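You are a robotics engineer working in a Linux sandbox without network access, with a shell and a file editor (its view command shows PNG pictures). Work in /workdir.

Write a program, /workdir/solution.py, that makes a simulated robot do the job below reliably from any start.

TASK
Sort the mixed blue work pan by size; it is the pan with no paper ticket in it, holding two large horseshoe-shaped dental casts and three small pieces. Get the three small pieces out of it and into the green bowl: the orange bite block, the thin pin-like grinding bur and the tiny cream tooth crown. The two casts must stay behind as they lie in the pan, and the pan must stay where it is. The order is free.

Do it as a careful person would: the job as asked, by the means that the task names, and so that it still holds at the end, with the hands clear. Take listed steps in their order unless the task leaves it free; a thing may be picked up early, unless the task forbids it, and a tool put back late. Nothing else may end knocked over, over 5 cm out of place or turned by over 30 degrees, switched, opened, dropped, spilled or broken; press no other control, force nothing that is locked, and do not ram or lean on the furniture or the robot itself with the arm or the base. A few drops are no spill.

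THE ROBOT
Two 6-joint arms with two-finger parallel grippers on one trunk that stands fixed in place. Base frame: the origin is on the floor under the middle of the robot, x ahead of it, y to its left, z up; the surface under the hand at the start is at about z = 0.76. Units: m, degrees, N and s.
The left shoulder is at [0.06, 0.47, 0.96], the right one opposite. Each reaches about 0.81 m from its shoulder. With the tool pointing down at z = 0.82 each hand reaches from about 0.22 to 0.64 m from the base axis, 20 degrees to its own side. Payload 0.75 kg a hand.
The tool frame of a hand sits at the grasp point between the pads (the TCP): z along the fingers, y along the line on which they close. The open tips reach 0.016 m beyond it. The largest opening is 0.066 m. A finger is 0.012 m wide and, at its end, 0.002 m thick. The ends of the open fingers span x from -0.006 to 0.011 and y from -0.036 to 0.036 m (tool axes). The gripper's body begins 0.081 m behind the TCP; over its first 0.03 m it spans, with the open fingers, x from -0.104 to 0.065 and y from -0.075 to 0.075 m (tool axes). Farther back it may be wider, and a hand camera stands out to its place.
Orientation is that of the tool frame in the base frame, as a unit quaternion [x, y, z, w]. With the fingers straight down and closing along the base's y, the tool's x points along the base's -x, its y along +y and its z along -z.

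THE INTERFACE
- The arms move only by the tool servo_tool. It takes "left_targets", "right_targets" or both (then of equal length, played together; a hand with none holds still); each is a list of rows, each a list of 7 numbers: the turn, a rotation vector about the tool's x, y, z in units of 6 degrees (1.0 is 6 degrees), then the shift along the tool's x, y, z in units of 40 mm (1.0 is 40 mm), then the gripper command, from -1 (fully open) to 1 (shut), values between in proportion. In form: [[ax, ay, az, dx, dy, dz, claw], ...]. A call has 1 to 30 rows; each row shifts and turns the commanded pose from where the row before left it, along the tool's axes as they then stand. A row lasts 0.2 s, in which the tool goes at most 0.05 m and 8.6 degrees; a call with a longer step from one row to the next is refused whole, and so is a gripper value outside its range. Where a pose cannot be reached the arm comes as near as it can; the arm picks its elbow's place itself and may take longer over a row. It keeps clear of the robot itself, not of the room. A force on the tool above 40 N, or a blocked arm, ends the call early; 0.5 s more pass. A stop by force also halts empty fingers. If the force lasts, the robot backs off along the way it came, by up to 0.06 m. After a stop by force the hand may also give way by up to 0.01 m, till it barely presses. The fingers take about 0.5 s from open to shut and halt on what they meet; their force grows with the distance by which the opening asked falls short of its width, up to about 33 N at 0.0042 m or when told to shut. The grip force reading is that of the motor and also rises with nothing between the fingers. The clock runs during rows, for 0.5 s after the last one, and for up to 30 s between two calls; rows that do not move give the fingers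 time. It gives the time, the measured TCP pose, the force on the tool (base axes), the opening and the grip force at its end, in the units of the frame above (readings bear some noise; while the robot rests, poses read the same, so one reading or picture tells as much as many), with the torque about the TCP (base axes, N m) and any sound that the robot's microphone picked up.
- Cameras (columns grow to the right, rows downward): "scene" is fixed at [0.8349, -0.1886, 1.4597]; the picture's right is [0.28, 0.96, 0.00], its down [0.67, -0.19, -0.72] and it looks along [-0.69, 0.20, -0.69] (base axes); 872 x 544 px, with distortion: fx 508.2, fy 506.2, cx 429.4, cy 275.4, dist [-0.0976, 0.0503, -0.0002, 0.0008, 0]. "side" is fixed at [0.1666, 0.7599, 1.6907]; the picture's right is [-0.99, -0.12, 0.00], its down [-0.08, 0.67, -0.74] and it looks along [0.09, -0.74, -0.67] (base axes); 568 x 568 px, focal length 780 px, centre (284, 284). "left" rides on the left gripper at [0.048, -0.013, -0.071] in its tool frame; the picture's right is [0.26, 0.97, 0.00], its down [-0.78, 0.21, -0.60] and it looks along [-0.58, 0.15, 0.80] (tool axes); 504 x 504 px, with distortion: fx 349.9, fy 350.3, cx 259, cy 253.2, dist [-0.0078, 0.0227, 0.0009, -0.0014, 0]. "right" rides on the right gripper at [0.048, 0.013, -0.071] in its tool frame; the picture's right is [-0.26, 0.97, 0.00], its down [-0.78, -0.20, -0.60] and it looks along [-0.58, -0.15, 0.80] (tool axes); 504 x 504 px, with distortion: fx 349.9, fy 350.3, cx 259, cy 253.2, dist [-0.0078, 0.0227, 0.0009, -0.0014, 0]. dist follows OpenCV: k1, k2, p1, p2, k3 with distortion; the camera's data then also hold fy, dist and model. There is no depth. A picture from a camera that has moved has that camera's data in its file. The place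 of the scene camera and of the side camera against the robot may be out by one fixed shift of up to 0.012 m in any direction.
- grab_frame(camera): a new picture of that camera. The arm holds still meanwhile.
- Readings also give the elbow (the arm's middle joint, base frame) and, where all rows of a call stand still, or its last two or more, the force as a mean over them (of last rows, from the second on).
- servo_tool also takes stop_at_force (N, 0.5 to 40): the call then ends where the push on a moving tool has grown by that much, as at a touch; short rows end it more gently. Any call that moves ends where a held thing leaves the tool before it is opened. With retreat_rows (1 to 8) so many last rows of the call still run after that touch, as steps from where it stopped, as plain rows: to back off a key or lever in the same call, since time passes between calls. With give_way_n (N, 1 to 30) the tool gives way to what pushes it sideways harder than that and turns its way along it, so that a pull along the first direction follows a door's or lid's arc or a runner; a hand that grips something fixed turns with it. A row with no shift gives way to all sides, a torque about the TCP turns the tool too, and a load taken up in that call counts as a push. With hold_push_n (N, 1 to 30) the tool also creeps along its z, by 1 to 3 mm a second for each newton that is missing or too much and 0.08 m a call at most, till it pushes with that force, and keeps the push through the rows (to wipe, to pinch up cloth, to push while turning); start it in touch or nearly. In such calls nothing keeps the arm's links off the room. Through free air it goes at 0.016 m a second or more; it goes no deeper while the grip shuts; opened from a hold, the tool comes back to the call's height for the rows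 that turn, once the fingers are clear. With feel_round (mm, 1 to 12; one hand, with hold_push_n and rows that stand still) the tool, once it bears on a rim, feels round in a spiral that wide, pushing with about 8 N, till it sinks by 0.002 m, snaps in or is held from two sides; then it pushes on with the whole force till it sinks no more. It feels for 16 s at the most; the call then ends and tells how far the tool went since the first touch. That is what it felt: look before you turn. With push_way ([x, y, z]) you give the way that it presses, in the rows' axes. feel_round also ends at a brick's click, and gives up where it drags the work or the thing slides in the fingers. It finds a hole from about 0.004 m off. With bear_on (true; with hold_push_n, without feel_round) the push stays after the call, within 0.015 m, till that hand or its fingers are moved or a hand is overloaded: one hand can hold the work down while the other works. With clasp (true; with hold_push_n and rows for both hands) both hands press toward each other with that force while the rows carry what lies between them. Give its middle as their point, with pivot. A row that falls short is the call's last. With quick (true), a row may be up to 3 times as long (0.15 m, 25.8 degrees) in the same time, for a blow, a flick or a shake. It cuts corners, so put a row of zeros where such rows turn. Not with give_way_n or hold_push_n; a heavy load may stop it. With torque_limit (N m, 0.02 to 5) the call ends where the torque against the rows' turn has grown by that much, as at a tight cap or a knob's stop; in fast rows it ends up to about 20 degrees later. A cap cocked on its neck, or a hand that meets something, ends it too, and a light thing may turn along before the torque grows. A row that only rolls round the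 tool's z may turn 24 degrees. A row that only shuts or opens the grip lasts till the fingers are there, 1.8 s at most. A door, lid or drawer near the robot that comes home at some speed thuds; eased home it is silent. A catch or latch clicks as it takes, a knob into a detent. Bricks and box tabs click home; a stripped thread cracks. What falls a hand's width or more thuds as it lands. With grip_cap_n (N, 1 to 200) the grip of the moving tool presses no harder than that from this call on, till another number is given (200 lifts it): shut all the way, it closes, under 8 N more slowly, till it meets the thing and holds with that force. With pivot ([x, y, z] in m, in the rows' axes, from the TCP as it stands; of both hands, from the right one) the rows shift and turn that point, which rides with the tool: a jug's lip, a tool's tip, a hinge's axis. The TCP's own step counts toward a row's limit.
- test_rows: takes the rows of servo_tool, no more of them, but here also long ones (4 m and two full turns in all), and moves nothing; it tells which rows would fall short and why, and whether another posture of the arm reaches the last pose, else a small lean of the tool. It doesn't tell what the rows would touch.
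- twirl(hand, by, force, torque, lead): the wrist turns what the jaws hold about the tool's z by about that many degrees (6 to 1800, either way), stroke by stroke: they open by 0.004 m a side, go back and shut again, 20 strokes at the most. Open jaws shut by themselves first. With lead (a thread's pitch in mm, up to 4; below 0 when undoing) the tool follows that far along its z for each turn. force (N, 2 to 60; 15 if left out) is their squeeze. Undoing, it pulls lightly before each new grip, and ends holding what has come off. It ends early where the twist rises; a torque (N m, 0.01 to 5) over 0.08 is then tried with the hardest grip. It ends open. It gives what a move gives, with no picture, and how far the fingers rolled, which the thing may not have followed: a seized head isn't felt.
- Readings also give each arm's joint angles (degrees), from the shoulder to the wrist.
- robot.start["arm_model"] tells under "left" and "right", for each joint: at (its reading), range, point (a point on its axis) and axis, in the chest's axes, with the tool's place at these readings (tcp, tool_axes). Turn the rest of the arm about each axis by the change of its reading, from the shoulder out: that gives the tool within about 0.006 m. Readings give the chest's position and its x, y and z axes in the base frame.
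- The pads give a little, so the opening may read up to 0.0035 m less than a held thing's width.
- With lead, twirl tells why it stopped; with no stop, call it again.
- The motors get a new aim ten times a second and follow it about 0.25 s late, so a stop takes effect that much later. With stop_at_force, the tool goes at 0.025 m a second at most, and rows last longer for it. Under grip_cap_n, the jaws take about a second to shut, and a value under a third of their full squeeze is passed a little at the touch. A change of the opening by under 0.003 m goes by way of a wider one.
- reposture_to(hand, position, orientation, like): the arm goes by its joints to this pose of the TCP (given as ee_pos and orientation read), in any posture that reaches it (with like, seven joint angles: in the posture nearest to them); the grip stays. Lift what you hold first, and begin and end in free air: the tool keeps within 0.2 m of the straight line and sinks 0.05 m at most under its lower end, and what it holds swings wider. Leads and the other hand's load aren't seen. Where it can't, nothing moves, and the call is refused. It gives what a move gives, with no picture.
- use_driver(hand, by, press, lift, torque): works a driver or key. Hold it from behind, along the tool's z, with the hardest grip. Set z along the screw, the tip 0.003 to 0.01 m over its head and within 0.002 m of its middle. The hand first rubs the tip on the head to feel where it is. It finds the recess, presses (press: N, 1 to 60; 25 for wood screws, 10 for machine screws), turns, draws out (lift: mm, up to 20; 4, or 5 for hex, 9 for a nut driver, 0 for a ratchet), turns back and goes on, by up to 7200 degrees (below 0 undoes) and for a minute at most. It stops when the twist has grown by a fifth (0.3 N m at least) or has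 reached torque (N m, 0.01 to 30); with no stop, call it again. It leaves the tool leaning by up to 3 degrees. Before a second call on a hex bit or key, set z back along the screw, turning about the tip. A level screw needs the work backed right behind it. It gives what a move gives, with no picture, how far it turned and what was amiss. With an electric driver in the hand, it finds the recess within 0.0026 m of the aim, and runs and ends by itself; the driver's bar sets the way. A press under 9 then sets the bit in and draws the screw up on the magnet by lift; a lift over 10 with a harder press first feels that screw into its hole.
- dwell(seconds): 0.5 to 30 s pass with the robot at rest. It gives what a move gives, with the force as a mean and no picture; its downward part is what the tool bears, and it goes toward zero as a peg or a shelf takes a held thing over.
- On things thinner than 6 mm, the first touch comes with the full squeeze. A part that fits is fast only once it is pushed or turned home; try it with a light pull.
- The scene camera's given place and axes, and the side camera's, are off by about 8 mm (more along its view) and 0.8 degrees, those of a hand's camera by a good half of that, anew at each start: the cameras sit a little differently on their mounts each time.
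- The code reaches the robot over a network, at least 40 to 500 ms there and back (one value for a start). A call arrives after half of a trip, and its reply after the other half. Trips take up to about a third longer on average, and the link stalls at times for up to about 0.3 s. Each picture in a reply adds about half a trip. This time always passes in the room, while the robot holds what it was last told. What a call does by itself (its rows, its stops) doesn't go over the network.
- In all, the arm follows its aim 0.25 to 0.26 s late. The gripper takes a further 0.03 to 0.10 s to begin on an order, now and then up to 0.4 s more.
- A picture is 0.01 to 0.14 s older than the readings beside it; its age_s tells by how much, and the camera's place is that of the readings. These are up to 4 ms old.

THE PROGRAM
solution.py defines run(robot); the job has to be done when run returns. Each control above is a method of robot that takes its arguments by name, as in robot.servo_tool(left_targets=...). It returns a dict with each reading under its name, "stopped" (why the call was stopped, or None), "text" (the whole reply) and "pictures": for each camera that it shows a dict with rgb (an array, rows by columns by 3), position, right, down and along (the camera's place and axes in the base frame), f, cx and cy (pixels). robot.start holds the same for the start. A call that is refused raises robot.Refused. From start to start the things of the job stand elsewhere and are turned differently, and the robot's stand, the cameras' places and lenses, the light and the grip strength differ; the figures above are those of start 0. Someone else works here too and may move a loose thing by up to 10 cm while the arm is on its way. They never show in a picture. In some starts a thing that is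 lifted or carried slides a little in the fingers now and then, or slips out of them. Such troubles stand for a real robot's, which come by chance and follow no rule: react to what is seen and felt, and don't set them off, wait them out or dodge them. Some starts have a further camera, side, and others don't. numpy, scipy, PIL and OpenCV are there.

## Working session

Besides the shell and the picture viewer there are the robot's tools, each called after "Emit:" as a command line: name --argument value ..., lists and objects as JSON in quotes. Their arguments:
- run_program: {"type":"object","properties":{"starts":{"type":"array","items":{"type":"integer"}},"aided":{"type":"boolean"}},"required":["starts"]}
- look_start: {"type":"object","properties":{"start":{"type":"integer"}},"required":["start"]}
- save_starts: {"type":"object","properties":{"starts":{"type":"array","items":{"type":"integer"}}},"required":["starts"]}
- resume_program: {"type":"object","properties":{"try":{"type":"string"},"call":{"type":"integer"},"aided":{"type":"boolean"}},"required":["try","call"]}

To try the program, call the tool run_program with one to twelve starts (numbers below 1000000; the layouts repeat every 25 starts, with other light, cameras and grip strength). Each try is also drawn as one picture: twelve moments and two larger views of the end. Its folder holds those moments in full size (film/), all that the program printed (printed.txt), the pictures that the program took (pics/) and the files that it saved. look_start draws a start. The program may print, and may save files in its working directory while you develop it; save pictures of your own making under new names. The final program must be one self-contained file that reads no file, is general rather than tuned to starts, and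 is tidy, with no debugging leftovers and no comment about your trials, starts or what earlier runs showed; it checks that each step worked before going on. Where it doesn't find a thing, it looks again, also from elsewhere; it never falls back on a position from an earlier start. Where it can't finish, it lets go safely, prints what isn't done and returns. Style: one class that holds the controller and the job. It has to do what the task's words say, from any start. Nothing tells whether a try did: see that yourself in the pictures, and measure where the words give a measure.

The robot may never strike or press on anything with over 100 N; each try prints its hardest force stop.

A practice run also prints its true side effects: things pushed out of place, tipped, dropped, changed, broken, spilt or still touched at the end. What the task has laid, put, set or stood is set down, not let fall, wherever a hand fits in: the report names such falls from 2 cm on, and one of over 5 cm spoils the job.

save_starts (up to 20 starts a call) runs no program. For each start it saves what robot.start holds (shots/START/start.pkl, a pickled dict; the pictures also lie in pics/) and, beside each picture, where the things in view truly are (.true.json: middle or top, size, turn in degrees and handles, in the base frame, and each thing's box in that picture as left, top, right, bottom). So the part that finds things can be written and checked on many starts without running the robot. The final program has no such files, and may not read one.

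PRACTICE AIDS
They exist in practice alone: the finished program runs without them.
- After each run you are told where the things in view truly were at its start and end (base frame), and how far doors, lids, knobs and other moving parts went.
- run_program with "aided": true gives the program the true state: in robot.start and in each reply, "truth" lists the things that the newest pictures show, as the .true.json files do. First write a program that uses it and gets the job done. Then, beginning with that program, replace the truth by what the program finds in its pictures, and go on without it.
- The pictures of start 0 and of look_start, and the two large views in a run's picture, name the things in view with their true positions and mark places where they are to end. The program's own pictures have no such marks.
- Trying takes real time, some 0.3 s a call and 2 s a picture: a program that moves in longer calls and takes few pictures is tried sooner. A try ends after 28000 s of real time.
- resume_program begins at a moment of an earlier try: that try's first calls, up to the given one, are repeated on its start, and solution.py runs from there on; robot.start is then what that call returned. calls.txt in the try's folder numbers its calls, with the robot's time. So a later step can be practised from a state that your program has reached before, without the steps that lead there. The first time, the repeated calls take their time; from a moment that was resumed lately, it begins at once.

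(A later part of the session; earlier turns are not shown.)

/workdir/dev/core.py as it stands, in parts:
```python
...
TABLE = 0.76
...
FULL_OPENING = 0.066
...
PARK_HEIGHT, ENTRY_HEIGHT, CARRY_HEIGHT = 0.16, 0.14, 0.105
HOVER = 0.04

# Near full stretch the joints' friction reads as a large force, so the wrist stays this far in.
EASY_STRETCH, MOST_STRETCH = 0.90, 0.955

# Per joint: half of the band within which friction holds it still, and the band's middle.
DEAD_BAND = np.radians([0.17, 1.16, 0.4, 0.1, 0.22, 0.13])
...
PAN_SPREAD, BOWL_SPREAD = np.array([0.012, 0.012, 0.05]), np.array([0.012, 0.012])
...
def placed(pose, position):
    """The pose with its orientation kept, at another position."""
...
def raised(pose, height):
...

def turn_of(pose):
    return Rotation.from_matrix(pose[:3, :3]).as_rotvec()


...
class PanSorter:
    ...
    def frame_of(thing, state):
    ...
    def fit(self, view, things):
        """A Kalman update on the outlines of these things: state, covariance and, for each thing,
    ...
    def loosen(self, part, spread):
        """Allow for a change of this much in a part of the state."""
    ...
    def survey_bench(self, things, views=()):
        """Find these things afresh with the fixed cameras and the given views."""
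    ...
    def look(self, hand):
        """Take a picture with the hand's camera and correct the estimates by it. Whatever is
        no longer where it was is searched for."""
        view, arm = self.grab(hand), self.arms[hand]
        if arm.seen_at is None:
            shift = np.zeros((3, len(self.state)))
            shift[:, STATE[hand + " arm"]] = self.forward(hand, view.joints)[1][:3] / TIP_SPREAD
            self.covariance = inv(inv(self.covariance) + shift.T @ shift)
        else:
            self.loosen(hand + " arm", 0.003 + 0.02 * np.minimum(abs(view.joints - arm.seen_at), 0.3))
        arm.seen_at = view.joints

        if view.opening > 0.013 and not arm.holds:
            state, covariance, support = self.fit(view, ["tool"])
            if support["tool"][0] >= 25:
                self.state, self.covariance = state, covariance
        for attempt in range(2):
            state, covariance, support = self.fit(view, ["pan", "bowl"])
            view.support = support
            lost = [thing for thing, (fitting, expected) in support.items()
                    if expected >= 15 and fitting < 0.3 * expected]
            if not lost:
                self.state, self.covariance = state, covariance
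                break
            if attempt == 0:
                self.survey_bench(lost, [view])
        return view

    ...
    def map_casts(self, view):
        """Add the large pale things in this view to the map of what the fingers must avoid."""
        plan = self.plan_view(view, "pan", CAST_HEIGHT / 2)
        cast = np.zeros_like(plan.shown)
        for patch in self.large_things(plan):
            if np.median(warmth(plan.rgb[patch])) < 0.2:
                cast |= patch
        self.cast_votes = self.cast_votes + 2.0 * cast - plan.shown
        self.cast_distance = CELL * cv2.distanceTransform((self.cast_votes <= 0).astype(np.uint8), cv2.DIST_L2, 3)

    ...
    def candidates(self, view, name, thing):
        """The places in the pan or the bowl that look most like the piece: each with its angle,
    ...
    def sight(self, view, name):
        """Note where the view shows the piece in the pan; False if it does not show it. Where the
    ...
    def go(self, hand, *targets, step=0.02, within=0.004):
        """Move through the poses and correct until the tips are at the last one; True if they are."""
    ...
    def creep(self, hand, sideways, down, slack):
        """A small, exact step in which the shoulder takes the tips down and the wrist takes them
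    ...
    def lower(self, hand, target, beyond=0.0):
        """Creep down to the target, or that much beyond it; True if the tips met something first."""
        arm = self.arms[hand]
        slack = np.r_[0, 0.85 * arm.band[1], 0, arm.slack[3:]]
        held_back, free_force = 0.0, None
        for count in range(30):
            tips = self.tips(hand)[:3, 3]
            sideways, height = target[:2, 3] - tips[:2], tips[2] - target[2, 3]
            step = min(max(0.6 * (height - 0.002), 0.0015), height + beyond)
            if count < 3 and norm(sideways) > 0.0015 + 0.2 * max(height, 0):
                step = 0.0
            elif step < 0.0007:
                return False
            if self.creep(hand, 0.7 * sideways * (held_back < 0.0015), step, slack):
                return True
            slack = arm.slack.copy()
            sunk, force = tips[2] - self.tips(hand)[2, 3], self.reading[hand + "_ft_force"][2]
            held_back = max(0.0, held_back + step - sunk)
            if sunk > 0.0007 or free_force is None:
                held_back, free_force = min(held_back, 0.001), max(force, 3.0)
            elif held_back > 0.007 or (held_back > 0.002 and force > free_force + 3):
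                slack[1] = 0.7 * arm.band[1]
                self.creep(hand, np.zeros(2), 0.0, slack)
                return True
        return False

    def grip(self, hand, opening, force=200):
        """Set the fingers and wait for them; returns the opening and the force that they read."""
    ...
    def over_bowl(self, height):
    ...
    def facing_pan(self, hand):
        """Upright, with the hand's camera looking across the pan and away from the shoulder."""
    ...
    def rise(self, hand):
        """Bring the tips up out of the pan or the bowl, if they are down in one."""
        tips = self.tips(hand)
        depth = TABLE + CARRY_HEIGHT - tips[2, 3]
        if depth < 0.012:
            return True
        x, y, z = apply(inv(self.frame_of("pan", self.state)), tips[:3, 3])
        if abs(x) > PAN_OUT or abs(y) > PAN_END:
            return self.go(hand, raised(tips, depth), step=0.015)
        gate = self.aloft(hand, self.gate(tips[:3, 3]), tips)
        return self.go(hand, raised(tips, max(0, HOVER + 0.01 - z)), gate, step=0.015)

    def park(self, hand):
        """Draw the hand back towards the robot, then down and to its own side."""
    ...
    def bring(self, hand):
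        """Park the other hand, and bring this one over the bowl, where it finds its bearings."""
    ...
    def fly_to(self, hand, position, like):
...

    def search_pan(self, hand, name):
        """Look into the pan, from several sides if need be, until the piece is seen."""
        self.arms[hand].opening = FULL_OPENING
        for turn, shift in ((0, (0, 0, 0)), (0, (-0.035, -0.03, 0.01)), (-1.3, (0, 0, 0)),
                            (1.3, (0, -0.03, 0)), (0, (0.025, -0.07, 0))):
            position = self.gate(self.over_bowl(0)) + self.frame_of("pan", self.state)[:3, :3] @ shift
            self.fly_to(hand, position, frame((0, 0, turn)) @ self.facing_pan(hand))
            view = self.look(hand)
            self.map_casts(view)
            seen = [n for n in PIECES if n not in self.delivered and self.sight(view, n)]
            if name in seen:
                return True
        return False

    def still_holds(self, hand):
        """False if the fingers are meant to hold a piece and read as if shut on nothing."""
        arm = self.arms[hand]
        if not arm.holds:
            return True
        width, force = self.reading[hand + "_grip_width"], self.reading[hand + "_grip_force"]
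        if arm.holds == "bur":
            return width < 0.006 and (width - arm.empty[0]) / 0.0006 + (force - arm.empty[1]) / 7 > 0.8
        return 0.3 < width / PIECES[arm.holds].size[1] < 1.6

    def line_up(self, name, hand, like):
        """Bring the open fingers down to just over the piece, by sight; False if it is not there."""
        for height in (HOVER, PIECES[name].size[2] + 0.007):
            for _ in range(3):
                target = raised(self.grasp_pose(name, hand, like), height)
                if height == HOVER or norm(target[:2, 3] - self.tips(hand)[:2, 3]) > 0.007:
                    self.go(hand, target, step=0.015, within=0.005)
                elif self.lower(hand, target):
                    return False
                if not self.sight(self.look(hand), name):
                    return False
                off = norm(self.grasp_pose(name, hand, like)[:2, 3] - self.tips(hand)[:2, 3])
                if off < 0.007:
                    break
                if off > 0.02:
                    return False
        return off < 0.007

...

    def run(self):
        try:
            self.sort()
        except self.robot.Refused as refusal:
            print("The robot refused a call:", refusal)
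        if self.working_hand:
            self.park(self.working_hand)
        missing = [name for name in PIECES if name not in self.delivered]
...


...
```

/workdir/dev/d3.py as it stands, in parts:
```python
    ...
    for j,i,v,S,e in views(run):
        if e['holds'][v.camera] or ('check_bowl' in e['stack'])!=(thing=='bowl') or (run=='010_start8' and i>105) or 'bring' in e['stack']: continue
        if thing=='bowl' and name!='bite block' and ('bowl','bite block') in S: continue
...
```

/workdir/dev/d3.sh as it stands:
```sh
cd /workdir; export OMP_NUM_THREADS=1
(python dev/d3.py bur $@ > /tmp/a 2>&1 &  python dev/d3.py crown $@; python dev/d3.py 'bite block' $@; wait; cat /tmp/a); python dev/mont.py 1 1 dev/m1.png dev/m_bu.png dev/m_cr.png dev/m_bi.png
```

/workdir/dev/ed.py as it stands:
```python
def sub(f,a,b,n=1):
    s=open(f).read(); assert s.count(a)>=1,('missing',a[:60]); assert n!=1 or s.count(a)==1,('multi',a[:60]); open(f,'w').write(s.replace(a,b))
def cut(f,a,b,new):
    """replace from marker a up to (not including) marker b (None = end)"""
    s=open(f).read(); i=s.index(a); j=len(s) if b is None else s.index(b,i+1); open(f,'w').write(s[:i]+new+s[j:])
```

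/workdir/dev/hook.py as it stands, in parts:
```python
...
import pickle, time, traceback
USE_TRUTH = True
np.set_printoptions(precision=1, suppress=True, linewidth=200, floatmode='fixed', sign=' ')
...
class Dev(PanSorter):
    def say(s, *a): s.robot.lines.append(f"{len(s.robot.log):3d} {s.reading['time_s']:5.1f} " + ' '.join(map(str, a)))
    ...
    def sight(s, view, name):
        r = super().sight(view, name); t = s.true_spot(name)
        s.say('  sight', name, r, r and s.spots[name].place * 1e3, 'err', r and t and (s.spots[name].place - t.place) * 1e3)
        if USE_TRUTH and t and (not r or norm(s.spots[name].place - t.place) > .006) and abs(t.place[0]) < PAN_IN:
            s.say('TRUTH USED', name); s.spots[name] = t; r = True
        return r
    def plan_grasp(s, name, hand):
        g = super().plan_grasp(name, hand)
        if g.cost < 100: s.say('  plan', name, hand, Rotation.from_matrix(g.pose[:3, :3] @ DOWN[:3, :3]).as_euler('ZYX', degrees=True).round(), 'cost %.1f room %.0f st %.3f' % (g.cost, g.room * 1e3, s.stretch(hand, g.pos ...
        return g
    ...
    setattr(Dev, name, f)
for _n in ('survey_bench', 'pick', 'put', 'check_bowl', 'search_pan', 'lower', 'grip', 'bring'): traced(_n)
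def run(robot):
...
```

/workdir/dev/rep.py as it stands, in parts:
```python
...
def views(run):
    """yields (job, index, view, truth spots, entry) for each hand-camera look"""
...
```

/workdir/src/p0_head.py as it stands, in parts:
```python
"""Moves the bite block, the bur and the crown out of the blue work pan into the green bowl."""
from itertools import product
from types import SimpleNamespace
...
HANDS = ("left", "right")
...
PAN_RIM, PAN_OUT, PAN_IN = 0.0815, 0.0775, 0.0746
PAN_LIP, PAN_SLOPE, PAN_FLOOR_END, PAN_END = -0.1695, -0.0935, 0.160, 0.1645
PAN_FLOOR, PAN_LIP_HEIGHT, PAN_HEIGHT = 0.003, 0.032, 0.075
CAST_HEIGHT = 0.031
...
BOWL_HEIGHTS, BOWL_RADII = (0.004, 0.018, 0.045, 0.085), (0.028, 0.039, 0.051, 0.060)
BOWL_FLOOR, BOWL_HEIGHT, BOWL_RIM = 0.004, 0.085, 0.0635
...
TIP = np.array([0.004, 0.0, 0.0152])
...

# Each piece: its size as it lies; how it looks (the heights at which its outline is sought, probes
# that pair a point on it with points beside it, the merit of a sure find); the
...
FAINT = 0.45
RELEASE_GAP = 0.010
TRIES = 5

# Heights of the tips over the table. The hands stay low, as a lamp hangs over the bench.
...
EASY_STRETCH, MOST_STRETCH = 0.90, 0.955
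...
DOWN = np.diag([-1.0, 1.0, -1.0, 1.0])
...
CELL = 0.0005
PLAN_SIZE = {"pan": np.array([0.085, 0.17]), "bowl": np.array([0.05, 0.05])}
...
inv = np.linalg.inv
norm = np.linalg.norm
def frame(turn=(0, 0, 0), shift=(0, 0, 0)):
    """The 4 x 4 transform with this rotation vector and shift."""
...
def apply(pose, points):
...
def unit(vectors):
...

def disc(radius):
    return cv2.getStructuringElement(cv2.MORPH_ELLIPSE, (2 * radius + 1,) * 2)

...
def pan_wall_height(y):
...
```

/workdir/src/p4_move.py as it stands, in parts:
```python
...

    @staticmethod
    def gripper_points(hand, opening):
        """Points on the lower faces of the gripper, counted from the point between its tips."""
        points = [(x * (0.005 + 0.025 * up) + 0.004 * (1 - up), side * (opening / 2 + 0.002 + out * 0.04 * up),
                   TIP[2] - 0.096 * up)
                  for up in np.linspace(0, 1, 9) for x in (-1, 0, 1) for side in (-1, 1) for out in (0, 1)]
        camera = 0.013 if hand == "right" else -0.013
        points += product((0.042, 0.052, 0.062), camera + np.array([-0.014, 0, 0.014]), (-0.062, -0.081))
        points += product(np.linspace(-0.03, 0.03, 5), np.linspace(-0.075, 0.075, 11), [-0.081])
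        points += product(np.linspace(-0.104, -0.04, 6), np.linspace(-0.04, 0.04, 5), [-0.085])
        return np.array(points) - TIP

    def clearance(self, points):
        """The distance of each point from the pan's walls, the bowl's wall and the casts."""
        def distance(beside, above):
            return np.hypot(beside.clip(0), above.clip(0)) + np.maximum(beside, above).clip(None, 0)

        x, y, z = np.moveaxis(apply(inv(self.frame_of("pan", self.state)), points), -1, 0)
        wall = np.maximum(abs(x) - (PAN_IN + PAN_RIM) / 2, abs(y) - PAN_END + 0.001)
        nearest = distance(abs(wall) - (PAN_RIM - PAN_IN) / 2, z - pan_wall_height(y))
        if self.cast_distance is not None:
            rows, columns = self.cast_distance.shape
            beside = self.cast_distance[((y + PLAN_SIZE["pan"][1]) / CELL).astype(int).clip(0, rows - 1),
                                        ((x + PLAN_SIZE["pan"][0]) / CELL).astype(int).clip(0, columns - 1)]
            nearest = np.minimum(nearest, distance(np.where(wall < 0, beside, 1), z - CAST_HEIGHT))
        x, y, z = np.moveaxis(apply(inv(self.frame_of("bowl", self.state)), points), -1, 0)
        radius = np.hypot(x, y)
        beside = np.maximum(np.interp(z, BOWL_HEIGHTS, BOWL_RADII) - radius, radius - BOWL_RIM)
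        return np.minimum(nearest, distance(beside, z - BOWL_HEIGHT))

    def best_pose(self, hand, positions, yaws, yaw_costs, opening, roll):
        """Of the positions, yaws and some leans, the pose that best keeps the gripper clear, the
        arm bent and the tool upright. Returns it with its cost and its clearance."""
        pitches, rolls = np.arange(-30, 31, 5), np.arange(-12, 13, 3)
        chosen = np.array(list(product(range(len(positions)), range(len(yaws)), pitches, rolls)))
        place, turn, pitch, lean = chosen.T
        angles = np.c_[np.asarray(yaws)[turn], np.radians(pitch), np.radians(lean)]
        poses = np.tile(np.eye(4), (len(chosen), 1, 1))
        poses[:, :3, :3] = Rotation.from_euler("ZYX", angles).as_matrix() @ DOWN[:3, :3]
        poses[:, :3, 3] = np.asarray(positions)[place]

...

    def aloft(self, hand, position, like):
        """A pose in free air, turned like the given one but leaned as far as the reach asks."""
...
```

```bash
cd /workdir; export OMP_NUM_THREADS=1; python - <<'E'
import sys; sys.path.insert(0,'dev')
from ed import *
f='src/p0_head.py'
cut(f,'# Each piece: its size','FAINT','''# A way to take a piece: the angle of the fingers to its length, by how many degrees they may well be
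# turned and rolled against it and how far shifted along it, the opening, and the cost of this way.
Way = namedtuple("Way", "angle skew roll slide opening cost")

# Each piece: its size as it lies; the heights at which its outline is sought, the probes that pair a
# point on it with points beside it, and the merit of a sure find; the force to hold it with, the
# height of the tips over the floor and the ways to take it.
PIECES = {
    "bur": SimpleNamespace(
        size=(0.027, 0.0024, 0.003), levels=[0.0015], sure=0.55,
        probes=([((x, 0), (x, 0.003), (x, -0.003)) for x in np.linspace(-0.012, 0.012, 13)]
                + [((0.011 * s, 0), (x * s, 0)) for x in (0.016, 0.0175, 0.02) for s in (-1, 1)]),
        force=200, tips=0.0, ways=[Way(0, 15, 4, 0.003, 0.014, 0), Way(90, 10, 1.5, 0.001, 0.038, 12)]),
    "crown": SimpleNamespace(
        size=(0.010, 0.010, 0.010), levels=[0.002, 0.008], sure=0.7,
        probes=[np.outer((0.0028, r), (np.cos(a), np.sin(a)))
                for r in (0.008, 0.0115) for a in np.radians(np.arange(0, 360, 22.5))],
        force=12, tips=0.0025, ways=[Way(0, None, 6, 0.001, 0.025, 0), Way(0, None, 6, 0.001, 0.019, 3)]),
    "bite block": SimpleNamespace(
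        size=(0.050, 0.026, 0.012), levels=[0.002, 0.011], sure=0.62,
        probes=([((x, 0.0105 * s), (x, 0.0165 * s)) for x in np.linspace(-0.018, 0.018, 7) for s in (-1, 1)]
                + [((0.019 * s, y), (0.027 * s, y)) for y in np.linspace(-0.009, 0.009, 4) for s in (-1, 1)]),
        force=15, tips=0.003, ways=[Way(0, 6, 4, 0.005, 0.046, 0), Way(0, 5, 4, 0.005, 0.037, 2),
                                    Way(90, 5, 2.5, 0.003, 0.063, 5)]),
}
''')
sub(f,'from itertools','from collections import namedtuple\nfrom itertools')
sub(f,'RELEASE_GAP = 0.010\nTRIES = 5','RELEASE_GAP = 0.010\nLEAST_ROOM = 0.002\nROUNDS = 3')
f='src/p4_move.py'
cut(f,'    @staticmethod\n    def gripper_points','    @staticmethod\n    def yaw_of','''    @staticmethod
    def gripper_points(hand, opening):
        """Points on the lower faces of the gripper, counted from the point between its tips, and on
        the line from there to its camera. The first twelve are the corners of the tips."""
        points = [(x * (0.005 + 0.025 * up) + 0.004 * (1 - up), side * (opening / 2 + 0.002 * out + 0.04 * up * out),
                   TIP[2] - 0.096 * up)
                  for up in np.linspace(0, 1, 13) for x in (-1, 0, 1) for side in (-1, 1) for out in (0, 1)]
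        camera = np.array([0.048, 0.013 if hand == "right" else -0.013, -0.071])
        points += list(np.linspace(TIP, camera, 8)[3:])
        points += product((0.042, 0.052, 0.062), camera[1] + np.array([-0.014, 0, 0.014]), (-0.062, -0.081))
        points += product(np.linspace(-0.03, 0.03, 5), np.linspace(-0.075, 0.075, 11), [-0.081])
        points += product(np.linspace(-0.104, -0.04, 6), np.linspace(-0.04, 0.04, 5), [-0.085])
        return np.array(points) - TIP

    def clearance(self, points, name):
        """The distance of each point from the pan's walls, the bowl's wall and the casts. The other
        pieces count too, but as they may be brushed, with some millimetres added."""
        def distance(beside, above):
            return np.hypot(beside.clip(0), above.clip(0)) + np.maximum(beside, above).clip(None, 0)

        x, y, z = np.moveaxis(apply(inv(self.frame_of("pan", self.state)), points), -1, 0)
        wall = np.maximum(abs(x) - PAN_IN, abs(y) - PAN_FLOOR_END)
        nearest = distance(np.maximum(-wall, wall - 0.007), z - pan_wall_height(y))
        if self.cast_distance is not None:
            rows, columns = self.cast_distance.shape
            beside = self.cast_distance[((y + PLAN_SIZE["pan"][1]) / CELL).astype(int).clip(0, rows - 1),
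                                        ((x + PLAN_SIZE["pan"][0]) / CELL).astype(int).clip(0, columns - 1)]
            nearest = np.minimum(nearest, distance(np.where(wall < 0, beside, 1), z - CAST_HEIGHT))
        for other, spot in self.spots.items():
            if other != name:
                length, width, height = PIECES[other].size
                offset = (x - spot.place[0] + 1j * (y - spot.place[1])) * np.exp(-1j * spot.angle)
                beside = np.maximum(abs(offset.real) - length / 2, abs(offset.imag) - width / 2)
                nearest = np.minimum(nearest, 0.005 + distance(beside, z - PAN_FLOOR - height - 0.005))
        x, y, z = np.moveaxis(apply(inv(self.frame_of("bowl", self.state)), points), -1, 0)
        radius = np.hypot(x, y)
        beside = np.maximum(np.interp(z, BOWL_HEIGHTS, BOWL_RADII) - radius, radius - BOWL_RIM)
        return np.minimum(nearest, distance(beside, z - BOWL_HEIGHT))

    def room(self, hand, name, poses, opening):
        """How far the gripper stays from everything else, at a pose of the tips or at several."""
        points = self.gripper_points(hand, opening) @ np.swapaxes(poses[..., :3, :3], -1, -2)
        return self.clearance(points + poses[..., None, :3, 3], name).min(-1)

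    @staticmethod
    def leaning_poses(yaws, yaw_costs, roll):
        """Poses at these yaws with all leans, and for each a cost that favours an upright tool."""
        turn, pitch, lean = np.array(list(product(range(len(yaws)), range(-35, 36, 5), range(-6, 7)))).T
        angles = np.c_[np.asarray(yaws)[turn], np.radians(pitch), np.radians(lean * roll / 2)]
        poses = np.tile(np.eye(4), (len(turn), 1, 1))
        poses[:, :3, :3] = Rotation.from_euler("ZYX", angles).as_matrix() @ DOWN[:3, :3]
        return poses, np.asarray(yaw_costs)[turn] + (pitch / 16) ** 2 + (lean / 2) ** 2

    def best_pose(self, hand, name, poses, costs, opening):
        """Of the poses, the one that best keeps the gripper clear and the arm bent, and its cost;
        the cost is infinite if none will do."""
        twist, stretch = abs(self.twist(hand, poses)), self.stretch(hand, poses)
        costs = costs + (twist / 1.8) ** 2 + ((stretch - EASY_STRETCH).clip(0) / 0.03) ** 2
        costs[(stretch > MOST_STRETCH) | (twist > np.radians(155))] = np.inf
        order, pose, cost = np.argsort(costs), poses[0], np.inf
        for few in np.array_split(order, len(order) // 500 + 1):
            if costs[few[0]] >= min(cost, 20):
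                break
            room = self.room(hand, name, poses[few], opening)
            totals = np.where(room < LEAST_ROOM, np.inf, costs[few] + ((0.013 - room).clip(0) / 0.0035) ** 2)
            if totals.min() < cost:
                pose, cost = poses[few[totals.argmin()]], totals.min()
        return pose, cost

    def straddling(self, name, hand, poses, opening, slide):
        """The poses, or one, moved to where the open fingers straddle the piece."""
        piece, poses = PIECES[name], poses.copy()
        middle = apply(self.frame_of("pan", self.state), (*self.spots[name].place, PAN_FLOOR + piece.size[2] / 2))
        lowest = (poses[..., 2, :3] @ self.gripper_points(hand, opening)[:12].T).min(-1)
        along = (piece.tips - lowest - piece.size[2] / 2) / poses[..., 2, 2]
        poses[..., :3, 3] = middle + poses[..., :3, 2] * along[..., None] + slide * unit(poses[..., :3, 0] * (1, 1, 0))
        return poses

    def plan_grasp(self, name, hand):
        """The cheapest way for this hand to take the piece; its cost is infinite if there is none."""
        best = SimpleNamespace(cost=np.inf)
        for way, shift in product(PIECES[name].ways, (0, -1, 1, -2, 2)):
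            if way.cost + shift ** 2 >= best.cost:
                continue
            if way.skew is None:
                yaws, costs = self.state[2] + np.radians(np.arange(0, 360, 15)), np.zeros(24)
            else:
                skews = np.tile(np.linspace(-3, 3, 9), 2)
                yaws = self.state[2] + self.spots[name].angle + np.radians(
                    way.angle + way.skew * skews + np.repeat([0, 180], 9))
                costs = skews ** 2
            poses, costs = self.leaning_poses(yaws, costs + way.cost + shift ** 2, way.roll)
            poses = self.straddling(name, hand, poses, way.opening, shift * way.slide)
            pose, cost = self.best_pose(hand, name, poses, costs, way.opening)
            if cost < best.cost:
                best = SimpleNamespace(cost=cost, pose=pose, opening=way.opening, slide=shift * way.slide,
                                       angle=self.spots[name].angle)
        return best

    def grasp_pose(self, name, hand, grasp):
        """The planned grasp, at the place where the piece was last seen."""
        return self.straddling(name, hand, grasp.pose, grasp.opening, grasp.slide)

    def release_pose(self, name, hand):
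        """The pose in which the held piece is just over the bowl's floor, or over what lies there;
        None if the hand cannot get there."""
        bowl, load, tips = self.frame_of("bowl", self.state), self.arms[hand].load, self.tips(hand)
        opening = self.reading[hand + "_grip_width"] + RELEASE_GAP
        support = BOWL_FLOOR + max([PIECES[other].size[2] for other in self.delivered], default=0)
        turns = np.array([0, -0.4, 0.4, -0.8, 0.8, -1.6, 1.6])
        poses, costs = self.leaning_poses(self.yaw_of(tips) + turns, 2 * turns ** 2, 5)
        shifts = [(0, 0, 0)] + [(0.006 * np.cos(a), 0.006 * np.sin(a), 0) for a in np.radians(np.arange(0, 360, 60))]
        shifts = (np.array(shifts) + np.outer((0, 0.005, 0.01, 0.016, 0.024), (0, 0, 1))[:, None]).reshape(-1, 3)
        costs = (costs[:, None] + (norm(shifts, axis=1) / 0.007) ** 2).ravel()
        poses, shifts = np.repeat(poses, len(shifts), 0), np.tile(shifts, (len(poses), 1))

        turned = np.vstack([load, self.gripper_points(hand, opening)[:12]]) @ np.swapaxes(poses[:, :3, :3], 1, 2)
        shifts[:, :2] -= turned[:, :len(load), :2].mean(1)
        under = np.interp(norm(turned[..., :2] + shifts[:, None, :2], axis=2), BOWL_RADII, BOWL_HEIGHTS)
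        shifts[:, 2] += (np.maximum(under, support) - turned[..., 2]).max(1) + 0.001
        poses[:, :3, 3] = apply(bowl, shifts)
        pose, cost = self.best_pose(hand, name, poses, costs, opening)
        return pose if np.isfinite(cost) else None

''')
cut(f,'    @staticmethod\n    def yaw_of','    def aloft','''    @staticmethod
    def yaw_of(pose):
        return np.arctan2(-pose[..., 1, 0], -pose[..., 0, 0])

    def twist(self, hand, pose):
        """How far the wrist is turned at a pose, or at several, from facing away from the shoulder."""
        outwards = pose[..., :2, 3] - self.arms[hand].shoulder[:2]
        return wrapped(self.yaw_of(pose) - np.arctan2(outwards[..., 1], outwards[..., 0]))

    def turning_to(self, hand, target):
        """Poses that lead to the target, turning the way that does not wind up the wrist."""
        here = self.tips(hand)
        turn = self.twist(hand, target) - self.twist(hand, here)
        if abs(turn) < 2:
            return [target]
        halfway = frame((0, 0, self.yaw_of(here) + turn / 2)) @ DOWN
        return [self.aloft(hand, (here[:3, 3] + target[:3, 3]) / 2, halfway), target]

''')
sub('src/p0_head.py','def disc(','''def wrapped(angle):
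    return (angle + np.pi) % (2 * np.pi) - np.pi


def disc(''')
E
dev/mk.sh; cat > dev/t_map.py <<'E'
# feasibility map of the grasp planner over the pan
import sys; sys.path.insert(0,'dev')
from rep import *
import time
run,name=sys.argv[1:3]; ang=np.radians(float(sys.argv[3]))
for j,i,v,S,e in views(run):
    if 'search_pan' in e['stack']: j.map_casts(v); break
cv2.imwrite('dev/casts.png',(j.cast_distance.T.clip(0,.05)*5000).astype(np.uint8))
t0=time.time(); xs=eval(sys.argv[4]); ys=eval(sys.argv[5])
for y in ys:
    row=[]
    for x in xs:
        j.spots={name:SimpleNamespace(place=np.array([x,y])*1e-3,angle=ang)}
        G={h:j.plan_grasp(name,h) for h in HANDS}; h=min(G,key=lambda h:G[h].cost); g=G[h]
        if not np.isfinite(g.cost): row.append('        ---            '); continue
        a=Rotation.from_matrix(g.pose[:3,:3]@DOWN[:3,:3]).as_euler('ZYX',degrees=True)
        row.append(f"{h[0]}{g.cost:3.0f} o{g.opening*1e3:2.0f} {a[0]:4.0f},{a[1]:3.0f},{a[2]:3.0f} r{j.room(h,name,g.pose,g.opening)*1e3:<2.0f}")
    print(f'{y:4d}',' | '.join(row))
print('s per plan',(time.time()-t0)/len(xs)/len(ys)/2)
E
(python dev/t_map.py 010_start8 'bite block' 90 '(-58,-50,-35,35,50,58)' '(0,20,80,125)' > /tmp/a & python dev/t_map.py 010_start8 'bur' 0 '(-60,-50,-30,30,50,60)' '(0,80,135,150,157)';python dev/t_map.py 010_start8 'bur' 90 '(-72,-64,-50,50,64,72)' '(0,80,140)'; wait; cat /tmp/a;  python dev/t_map.py 010_start8 'crown' 0 '(-69,-60,-45,45,60,69)' '(0,80,140,152)') 
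```

```text
   0 r  5 o14  180,-15, -2 r10 | r  3 o14  180,-10, -2 r11 | r  2 o14  180,  0,  0 r17 | r  2 o14   -0,-15,  0 r10 | r  3 o14   11,-20,  0 r11 | r  3 o14   -0,-20,  2 r10
  80 l 10 o14  180,-15,  6 r7  | l  6 o14  180,-10,  4 r10 | l  4 o14  180,  0,  2 r17 | l  3 o14  -11,-20,  0 r11 | l  5 o14  -11,-20,  0 r11 | l  7 o14  -11,-25,  2 r9 
 135 l 24 o14  180,-10,-12 r2  | l 20 o14  180, -5,-12 r4  | l 18 o14  180,  5,-12 r4  | l 15 o14   11,-30, 10 r6  | l 16 o14   11,-30, 10 r6  | l 17 o14   11,-30,  8 r4 
 150         ---             |         ---             |         ---             |         ---             |         ---             |         ---            
 157         ---             |         ---             |         ---             |         ---             |         ---             |         ---            
s per plan 0.9156277259190878
   0         ---             | r 22 o38  180,-20, -1 r6  | r 13 o14  124,-30,  6 r9  | l 13 o14  -56,-35,  4 r11 | r 19 o38   -0,-25, -0 r7  |         ---            
  80         ---             | r 33 o14  112,-35, 12 r3  | r 16 o14  101,-30, 10 r6  | r 12 o14   56,-35, -4 r10 | l 22 o38   -0,-30,  1 r7  |         ---            
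 140         ---             |         ---             | l 21 o14   90,-10, 12 r3  | l 25 o14   90, -5,-12 r3  |         ---             |         ---            
s per plan 1.0266792972882588
   0 r 10 o63  180,-15, -1 r9  | r  8 o63  180,-10, -1 r11 | r  7 o63  180,  0,  0 r13 | r 13 o37   90, -5,-10 r6  | r  8 o63    4,-15,  1 r11 | r  8 o63   -0,-20,  1 r11
  20 r 13 o63  180,-15, -3 r9  | r 10 o63  180,-10, -1 r11 | r  7 o63  180,  0, -1 r13 | r 11 o63   -4,-25, -1 r9  | r  9 o63    4,-20,  1 r11 | r  9 o63   -0,-25,  1 r11
  80 l 15 o63  180,-10,  3 r6  | l 12 o63  180, -5,  1 r8  | l  8 o63  180,  0,  1 r13 | l  9 o63   -0,-25, -0 r10 | l 11 o63   -0,-25, -0 r10 | l 11 o63   -0,-25, -0 r10
 125         ---             |         ---             | l 14 o37  -90,  0, -8 r4  | l 14 o37   90,  0,-10 r6  | r 36 o37   75,-35,-12 r3  |         ---            
s per plan 2.0568371514479318
   0 r 17 o25  180,-20, -6 r3  | r  6 o25  180,-20, -6 r10 | r  2 o25  180, -5,  0 r10 | r  2 o25   15,-15,  0 r12 | r  3 o25   -0,-20,  3 r10 | r 14 o25   -0,-30,  0 r2 
  80 l 21 o25  180,-20,  9 r3  | l  9 o25  180,-15,  6 r7  | l  5 o25  180, -5,  3 r10 | l  3 o25  -15,-20, -3 r12 | l  7 o25  -15,-30,  3 r7  | l 16 o25   -0,-35,  0 r3 
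 140         ---             |         ---             | l 17 o25   90,-10, 12 r3  | l 15 o25   90,-15,-18 r9  | l 25 o19   -0,-30, 18 r4  | l 29 o19   -0,-35, 18 r3 
 152         ---             |         ---             |         ---             | l 24 o25   90,-20,-18 r3  |         ---             |         ---            
s per plan 1.9299470881621044
```

```bash
cd /workdir; export OMP_NUM_THREADS=1; python - <<'E'
import sys; sys.path.insert(0,'dev')
from ed import *
sub('src/p0_head.py','def turn_of(','''def backed(pose, distance):
    """The tool's pose, drawn back along its fingers."""
    return pose @ frame(shift=(0, 0, -distance))


def turn_of(''')
f='src/p2_est.py'
cut(f,'        for attempt in range(2):\n            state, covariance, support = self.fit(view, ["pan", "bowl"])',None,'''        lost = self.follow(view)
        if lost:
            self.survey_bench(lost, [view])
            self.follow(view)
        return view

    def follow(self, view):
        """Correct the estimates by a view, allowing for a nudge if that fits it clearly better.
        Returns the things that are not where they were."""
        before = self.covariance.copy()
        state, covariance, support = self.fit(view, ["pan", "bowl"])
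        doubtful = [thing for thing, (fitting, expected) in support.items() if fitting < 0.85 * expected - 2]
        if doubtful:
            for thing in doubtful:
                self.loosen(thing, PAN_SPREAD if thing == "pan" else BOWL_SPREAD)
            nudged = self.fit(view, ["pan", "bowl"])
            self.covariance = before
            if sum(nudged[2][thing][0] - support[thing][0] for thing in support) >= 5:
                state, covariance, support = nudged
        lost = [thing for thing, (fitting, expected) in support.items() if expected >= 15 and fitting < 0.4 * expected]
        if not lost:
            self.state, self.covariance = state, covariance
        view.support = support
        return lost

''')
sub('src/p3_det.py','self.cast_votes = self.cast_votes + 2.0 * cast - plan.shown','self.cast_votes = np.clip(self.cast_votes + 2.0 * cast - plan.shown, -0.5, 1.5)')
f='src/p4_move.py'
sub(f,'''                slack[1] = 0.7 * arm.band[1]
                self.creep(hand, np.zeros(2), 0.0, slack)
''','')
f='src/p5_job.py'
sub(f,'raised(tips, max(0, HOVER + 0.01 - z))','backed(tips, max(0, HOVER + 0.01 - z))')
cut(f,'    def search_pan','    def still_holds','''    def search_pan(self, hand, name):
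        """Look into the pan, from several sides if need be, until the piece is seen."""
        self.rise(hand)
        self.arms[hand].opening = FULL_OPENING
        self.spots.pop(name, None)
        for turn, x, y in VIEWPOINTS:
            pan, facing = self.frame_of("pan", self.state), self.facing_pan(hand)
            self.fly_to(hand, apply(pan, (0, y, CARRY_HEIGHT)) - x * facing[:3, 0], frame((0, 0, turn)) @ facing)
            view = self.look(hand)
            self.map_casts(view)
            seen = [other for other in PIECES if other not in self.delivered and self.sight(view, other)]
            if name in seen:
                return True
        return False

''')
sub('src/p0_head.py','HOVER = 0.04\n','''HOVER = 0.04

# From where to look into the pan: the hand's turn, and its place across and along the pan.
VIEWPOINTS = ((0, -0.015, 0.04), (0, -0.05, 0.01), (-1.3, -0.015, 0.04), (1.3, -0.015, 0.01),
              (0, 0.02, -0.03), (0, -0.015, -0.09))
''')
sub(f,'''        return 0.3 < width / PIECES[arm.holds].size[1] < 1.6''','''        return 0.6 * PIECES[arm.holds].size[1] < width < 1.5 * PIECES[arm.holds].size[0]''')
sub(f,'return width < 0.006 and (width','return width < 0.03 and (width')
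cut(f,'    def line_up','    def run(self)','''    def line_up(self, name, hand, grasp):
        """Bring the open fingers down to just over the piece, by sight; False if it is not there
        or no longer lies so that this grasp will do."""
        low = PIECES[name].size[2] + 0.007
        self.go(hand, backed(self.grasp_pose(name, hand, grasp), HOVER), step=0.015, within=0.005)
        for attempt in range(4):
            planned = self.grasp_pose(name, hand, grasp)
            if not self.sight(self.look(hand), name):
                return False
            target = self.grasp_pose(name, hand, grasp)
            if (norm(target[:2, 3] - planned[:2, 3]) > 0.02 or self.room(hand, name, target, grasp.opening) < 0
                    or abs(wrapped(2 * (self.spots[name].angle - grasp.angle))) > np.radians(24)):
                return False
            off = norm(target[:2, 3] - self.tips(hand)[:2, 3])
            if attempt and off < 0.005:
                return True
            if off > 0.005:
                self.go(hand, raised(target, low + 0.014), step=0.012)
            if self.lower(hand, raised(target, low)):
                return False
        return False

    def pick(self, name, hand, grasp):
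        """Take the piece and lift it off the pan's floor; True if it is in the fingers."""
        piece, arm = PIECES[name], self.arms[hand]
        arm.opening = grasp.opening
        self.fly_to(hand, self.gate(grasp.pose[:3, 3]), grasp.pose)
        if not self.line_up(name, hand, grasp):
            return False

        target = self.grasp_pose(name, hand, grasp)
        touched = self.lower(hand, target, 0.008 if name == "bur" else 0.0)
        if self.tips(hand)[2, 3] > target[2, 3] + 0.005 or (name == "bur" and not touched):
            return False
        self.grip(hand, 0, piece.force)
        self.loosen("pan", (0.002, 0.002, 0.01))
        arm.holds = name
        if not self.still_holds(hand):
            arm.holds = None
            self.grip(hand, grasp.opening)
            return False

        tips, spot = self.tips(hand), self.spots.pop(name)
        box = np.array(list(product((-0.5, 0.5), (-0.5, 0.5), (0, 1)))) * piece.size
        lying = self.frame_of("pan", self.state) @ frame((0, 0, spot.angle), (*spot.place, PAN_FLOOR))
        arm.load = apply(inv(tips) @ lying, box)
        self.go(hand, backed(tips, HOVER), step=0.012, within=0.008)
        return True

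    def put(self, name, hand):
        """Carry the held piece over to the bowl and set it down there; True if it was let go there."""
        arm, like = self.arms[hand], self.tips(hand)
        if not self.still_holds(hand):
            return False
        way = (self.gate(like[:3, 3]), self.over_bowl(CARRY_HEIGHT))
        self.go(hand, *(self.aloft(hand, position, like) for position in way), within=0.008)
        for _ in range(4):
            if not self.still_holds(hand):
                return False
            self.look(hand)
            target = self.release_pose(name, hand)
            if target is None:
                return False
            above = raised(target, TABLE + CARRY_HEIGHT - target[2, 3])
            near = norm(above[:3, 3] - self.tips(hand)[:3, 3]) < 0.02
            self.go(hand, *self.turning_to(hand, above))
            if near:
                break
        if self.still_holds(hand):
            self.go(hand, raised(target, 0.015), step=0.015, within=0.005)
        if self.still_holds(hand):
            self.lower(hand, target)
        if not self.still_holds(hand):
            return False
        arm.holds = None
        self.grip(hand, self.reading[hand + "_grip_width"] + RELEASE_GAP, PIECES[name].force)
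        self.loosen("bowl", (0.002, 0.002))
        self.go(hand, raised(target, 0.025), step=0.008, within=0.008)
        return True

    def in_bowl(self, name, hand):
        """Look down into the bowl; True if the piece is seen there."""
        arm, tips = self.arms[hand], self.tips(hand)
        if norm(tips[:2, 3] - self.over_bowl(0)[:2]) > 0.025:
            self.fly_to(hand, self.over_bowl(CARRY_HEIGHT), tips)
        arm.opening = max(arm.opening, 0.03)
        self.go(hand, self.aloft(hand, self.over_bowl(0.075), self.tips(hand)), step=0.015, within=0.008)
        found = self.candidates(self.look(hand), name, "bowl")
        return "bite block" not in self.delivered and any(spot.merit > PIECES[name].sure for spot in found)

    def transfer(self, name):
        """One try at getting the piece from the pan into the bowl; True if it is there."""
        if not self.search_pan(self.working_hand, name):
            return False
        grasps = {hand: self.plan_grasp(name, hand) for hand in HANDS}
        hand = min(HANDS, key=lambda hand: grasps[hand].cost + 4 * (hand != self.working_hand))
        if not np.isfinite(grasps[hand].cost):
            return False
        if hand != self.working_hand:
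            self.bring(hand)
            if not self.search_pan(hand, name):
                return False
            grasps[hand] = self.plan_grasp(name, hand)
        if not (np.isfinite(grasps[hand].cost) and self.pick(name, hand, grasps[hand])):
            return False
        if self.put(name, hand):
            return self.in_bowl(name, hand) or not self.search_pan(hand, name)
        self.arms[hand].holds = None
        return not self.search_pan(hand, name) and self.in_bowl(name, hand)

    def sort(self):
        for hand in HANDS:
            self.park(hand)
        if not self.survey_bench(["pan", "bowl"]):
            return
        gate = placed(DOWN, self.gate(self.over_bowl(0)))
        self.bring(min(HANDS, key=lambda hand: self.stretch(hand, gate)))
        for _, name, _ in product(range(ROUNDS), PIECES, range(2)):
            if name not in self.delivered and self.transfer(name):
                self.delivered.append(name)

''')
f='dev/hook.py'
sub(f,'USE_TRUTH = True','USE_TRUTH = False')
sub(f,"if g.cost < 100: s.say('  plan', name, hand,","if g.cost < 1e9: s.say('  plan', name, hand, g.opening, g.slide,")
sub(f,"g.room * 1e3","s.room(hand, name, g.pose, g.opening) * 1e3")
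sub(f,"'check_bowl', ","'in_bowl', 'line_up', ")
sub(f,"r and s.spots[name].place * 1e3, 'err'","r and s.spots[name].place * 1e3, r and 'm%.2f' % s.spots[name].merit, 'err'")
sub('dev/d3.py',"'check_bowl' in e['stack']","bool({'check_bowl','in_bowl'}&set(e['stack']))")
E
dev/mk.sh dev/hook.py; python -c "import ast;ast.parse(open('solution.py').read())"; python -m pyflakes dev/core.py 2>/dev/null | head; cat dev/t_mock.py | head -50
```

```text
"""perfect follower: checks paths against the lamp and the joint limits"""
import sys; sys.path.insert(0,'dev')
from common import load,allthings
from core import *
from kin import Arm,joints
from lamp import *
import traceback
class Mock(PanSorter):
    def survey_bench(s,things,views=()): return True
    def look(s,h): return None
    def map_casts(s,v): pass
    def find_block(s,*a): return None
    def sight(s,v,n): s.spots[n]=SimpleNamespace(place=np.array({'bite block':(0.001,0),'bur':(-.011,.055),'crown':(0,.1)}[n]),angle=np.pi/2*(n!='bur'));return True
    def still_holds(s,h): return True
    def touch_down(s,h,d): return True
    def grip(s,h,o,f=0): s.arms[h].opening=o;return 0,0
    def send(s,*a,**k): return None
    def rows_through(s,h,C):
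        s.rows+=len(PanSorter.rows_through(s,h,C))+2.5;tag=[f.name for f in traceback.extract_stack()];tag=[t for t in tag if t in('park','bring','search_pan','pick','put','check_bowl')][-1]
        for q in C:
            s.clear[tag]=min(s.clear.get(tag,999),round(arm_clear(s.A[h],q,s.LP)*1e3));s.q7=max(s.q7,abs(np.degrees(q[5])));s.qlim=[np.minimum(s.qlim[0],q),np.maximum(s.qlim[1],q)]
        return []
    def inverse(s,h,T,q):
        s.last=PanSorter.inverse(s,h,T,q);return s.last
    def move(s,h,*T,**k):
        rj=s.read_joints;n=[0]
        def fake(hh):
            n[0]+=1;return rj(hh)
        PanSorter.move(s,h,*T,**k);q=s.last;P=s.forward(h,q)[0];s.reading=dict(s.reading);a=s.arms[h];a.band=DEAD_BAND*.01;a.slack=-SAG*0
        s.reading[h+'_joint angles']=np.degrees(np.insert(q,2,0));s.reading[h+'_ee_pos']=P[:3,3];s.reading[h+'_orientation']=Rotation.from_matrix(P[:3,:3]).as_quat()
    def pick(s,n,h):
        g=s.plan_grasp(n,h);s.txt+=f" | {h[0]} {Rotation.from_matrix(g.pose[:3,:3]@DOWN[:3,:3]).as_euler('ZYX',degrees=True).round().astype(int)} r{g.room*1e3:.0f} s{s.stretch(h,g.pose):.2f}";return PanSorter.pick(s,n,h)
for st in map(int,sys.argv[1:]):
    d,tr=load(st);th=allthings(tr);P=th['blue work pan'];j=Mock(SimpleNamespace(start=d,Refused=KeyboardInterrupt));j.clear={};j.q7=0;j.txt='';j.rows=0;j.qlim=[9,-9]
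    j.state[:3]=[*P['centre'][:2],np.radians(P['yaw'])];j.state[3:5]=th['green mixing bowl']['centre'][:2];j.LP=lamp_points(np.array(th['lamp head']['centre']),j.state[2]);j.A={h:Arm(d,h) for h in HANDS}
    c0=min(round(arm_clear(j.A[h],joints(d,h),j.LP)*1e3) for h in HANDS)
    j.sort();j.park(j.working_hand);print(st,'start',c0,j.clear,'q7 %.0f'%j.q7,'elbow',np.degrees([j.qlim[0][2],j.qlim[1][2]]).round(),'t %.0f'%(j.rows*.2),j.txt)
```

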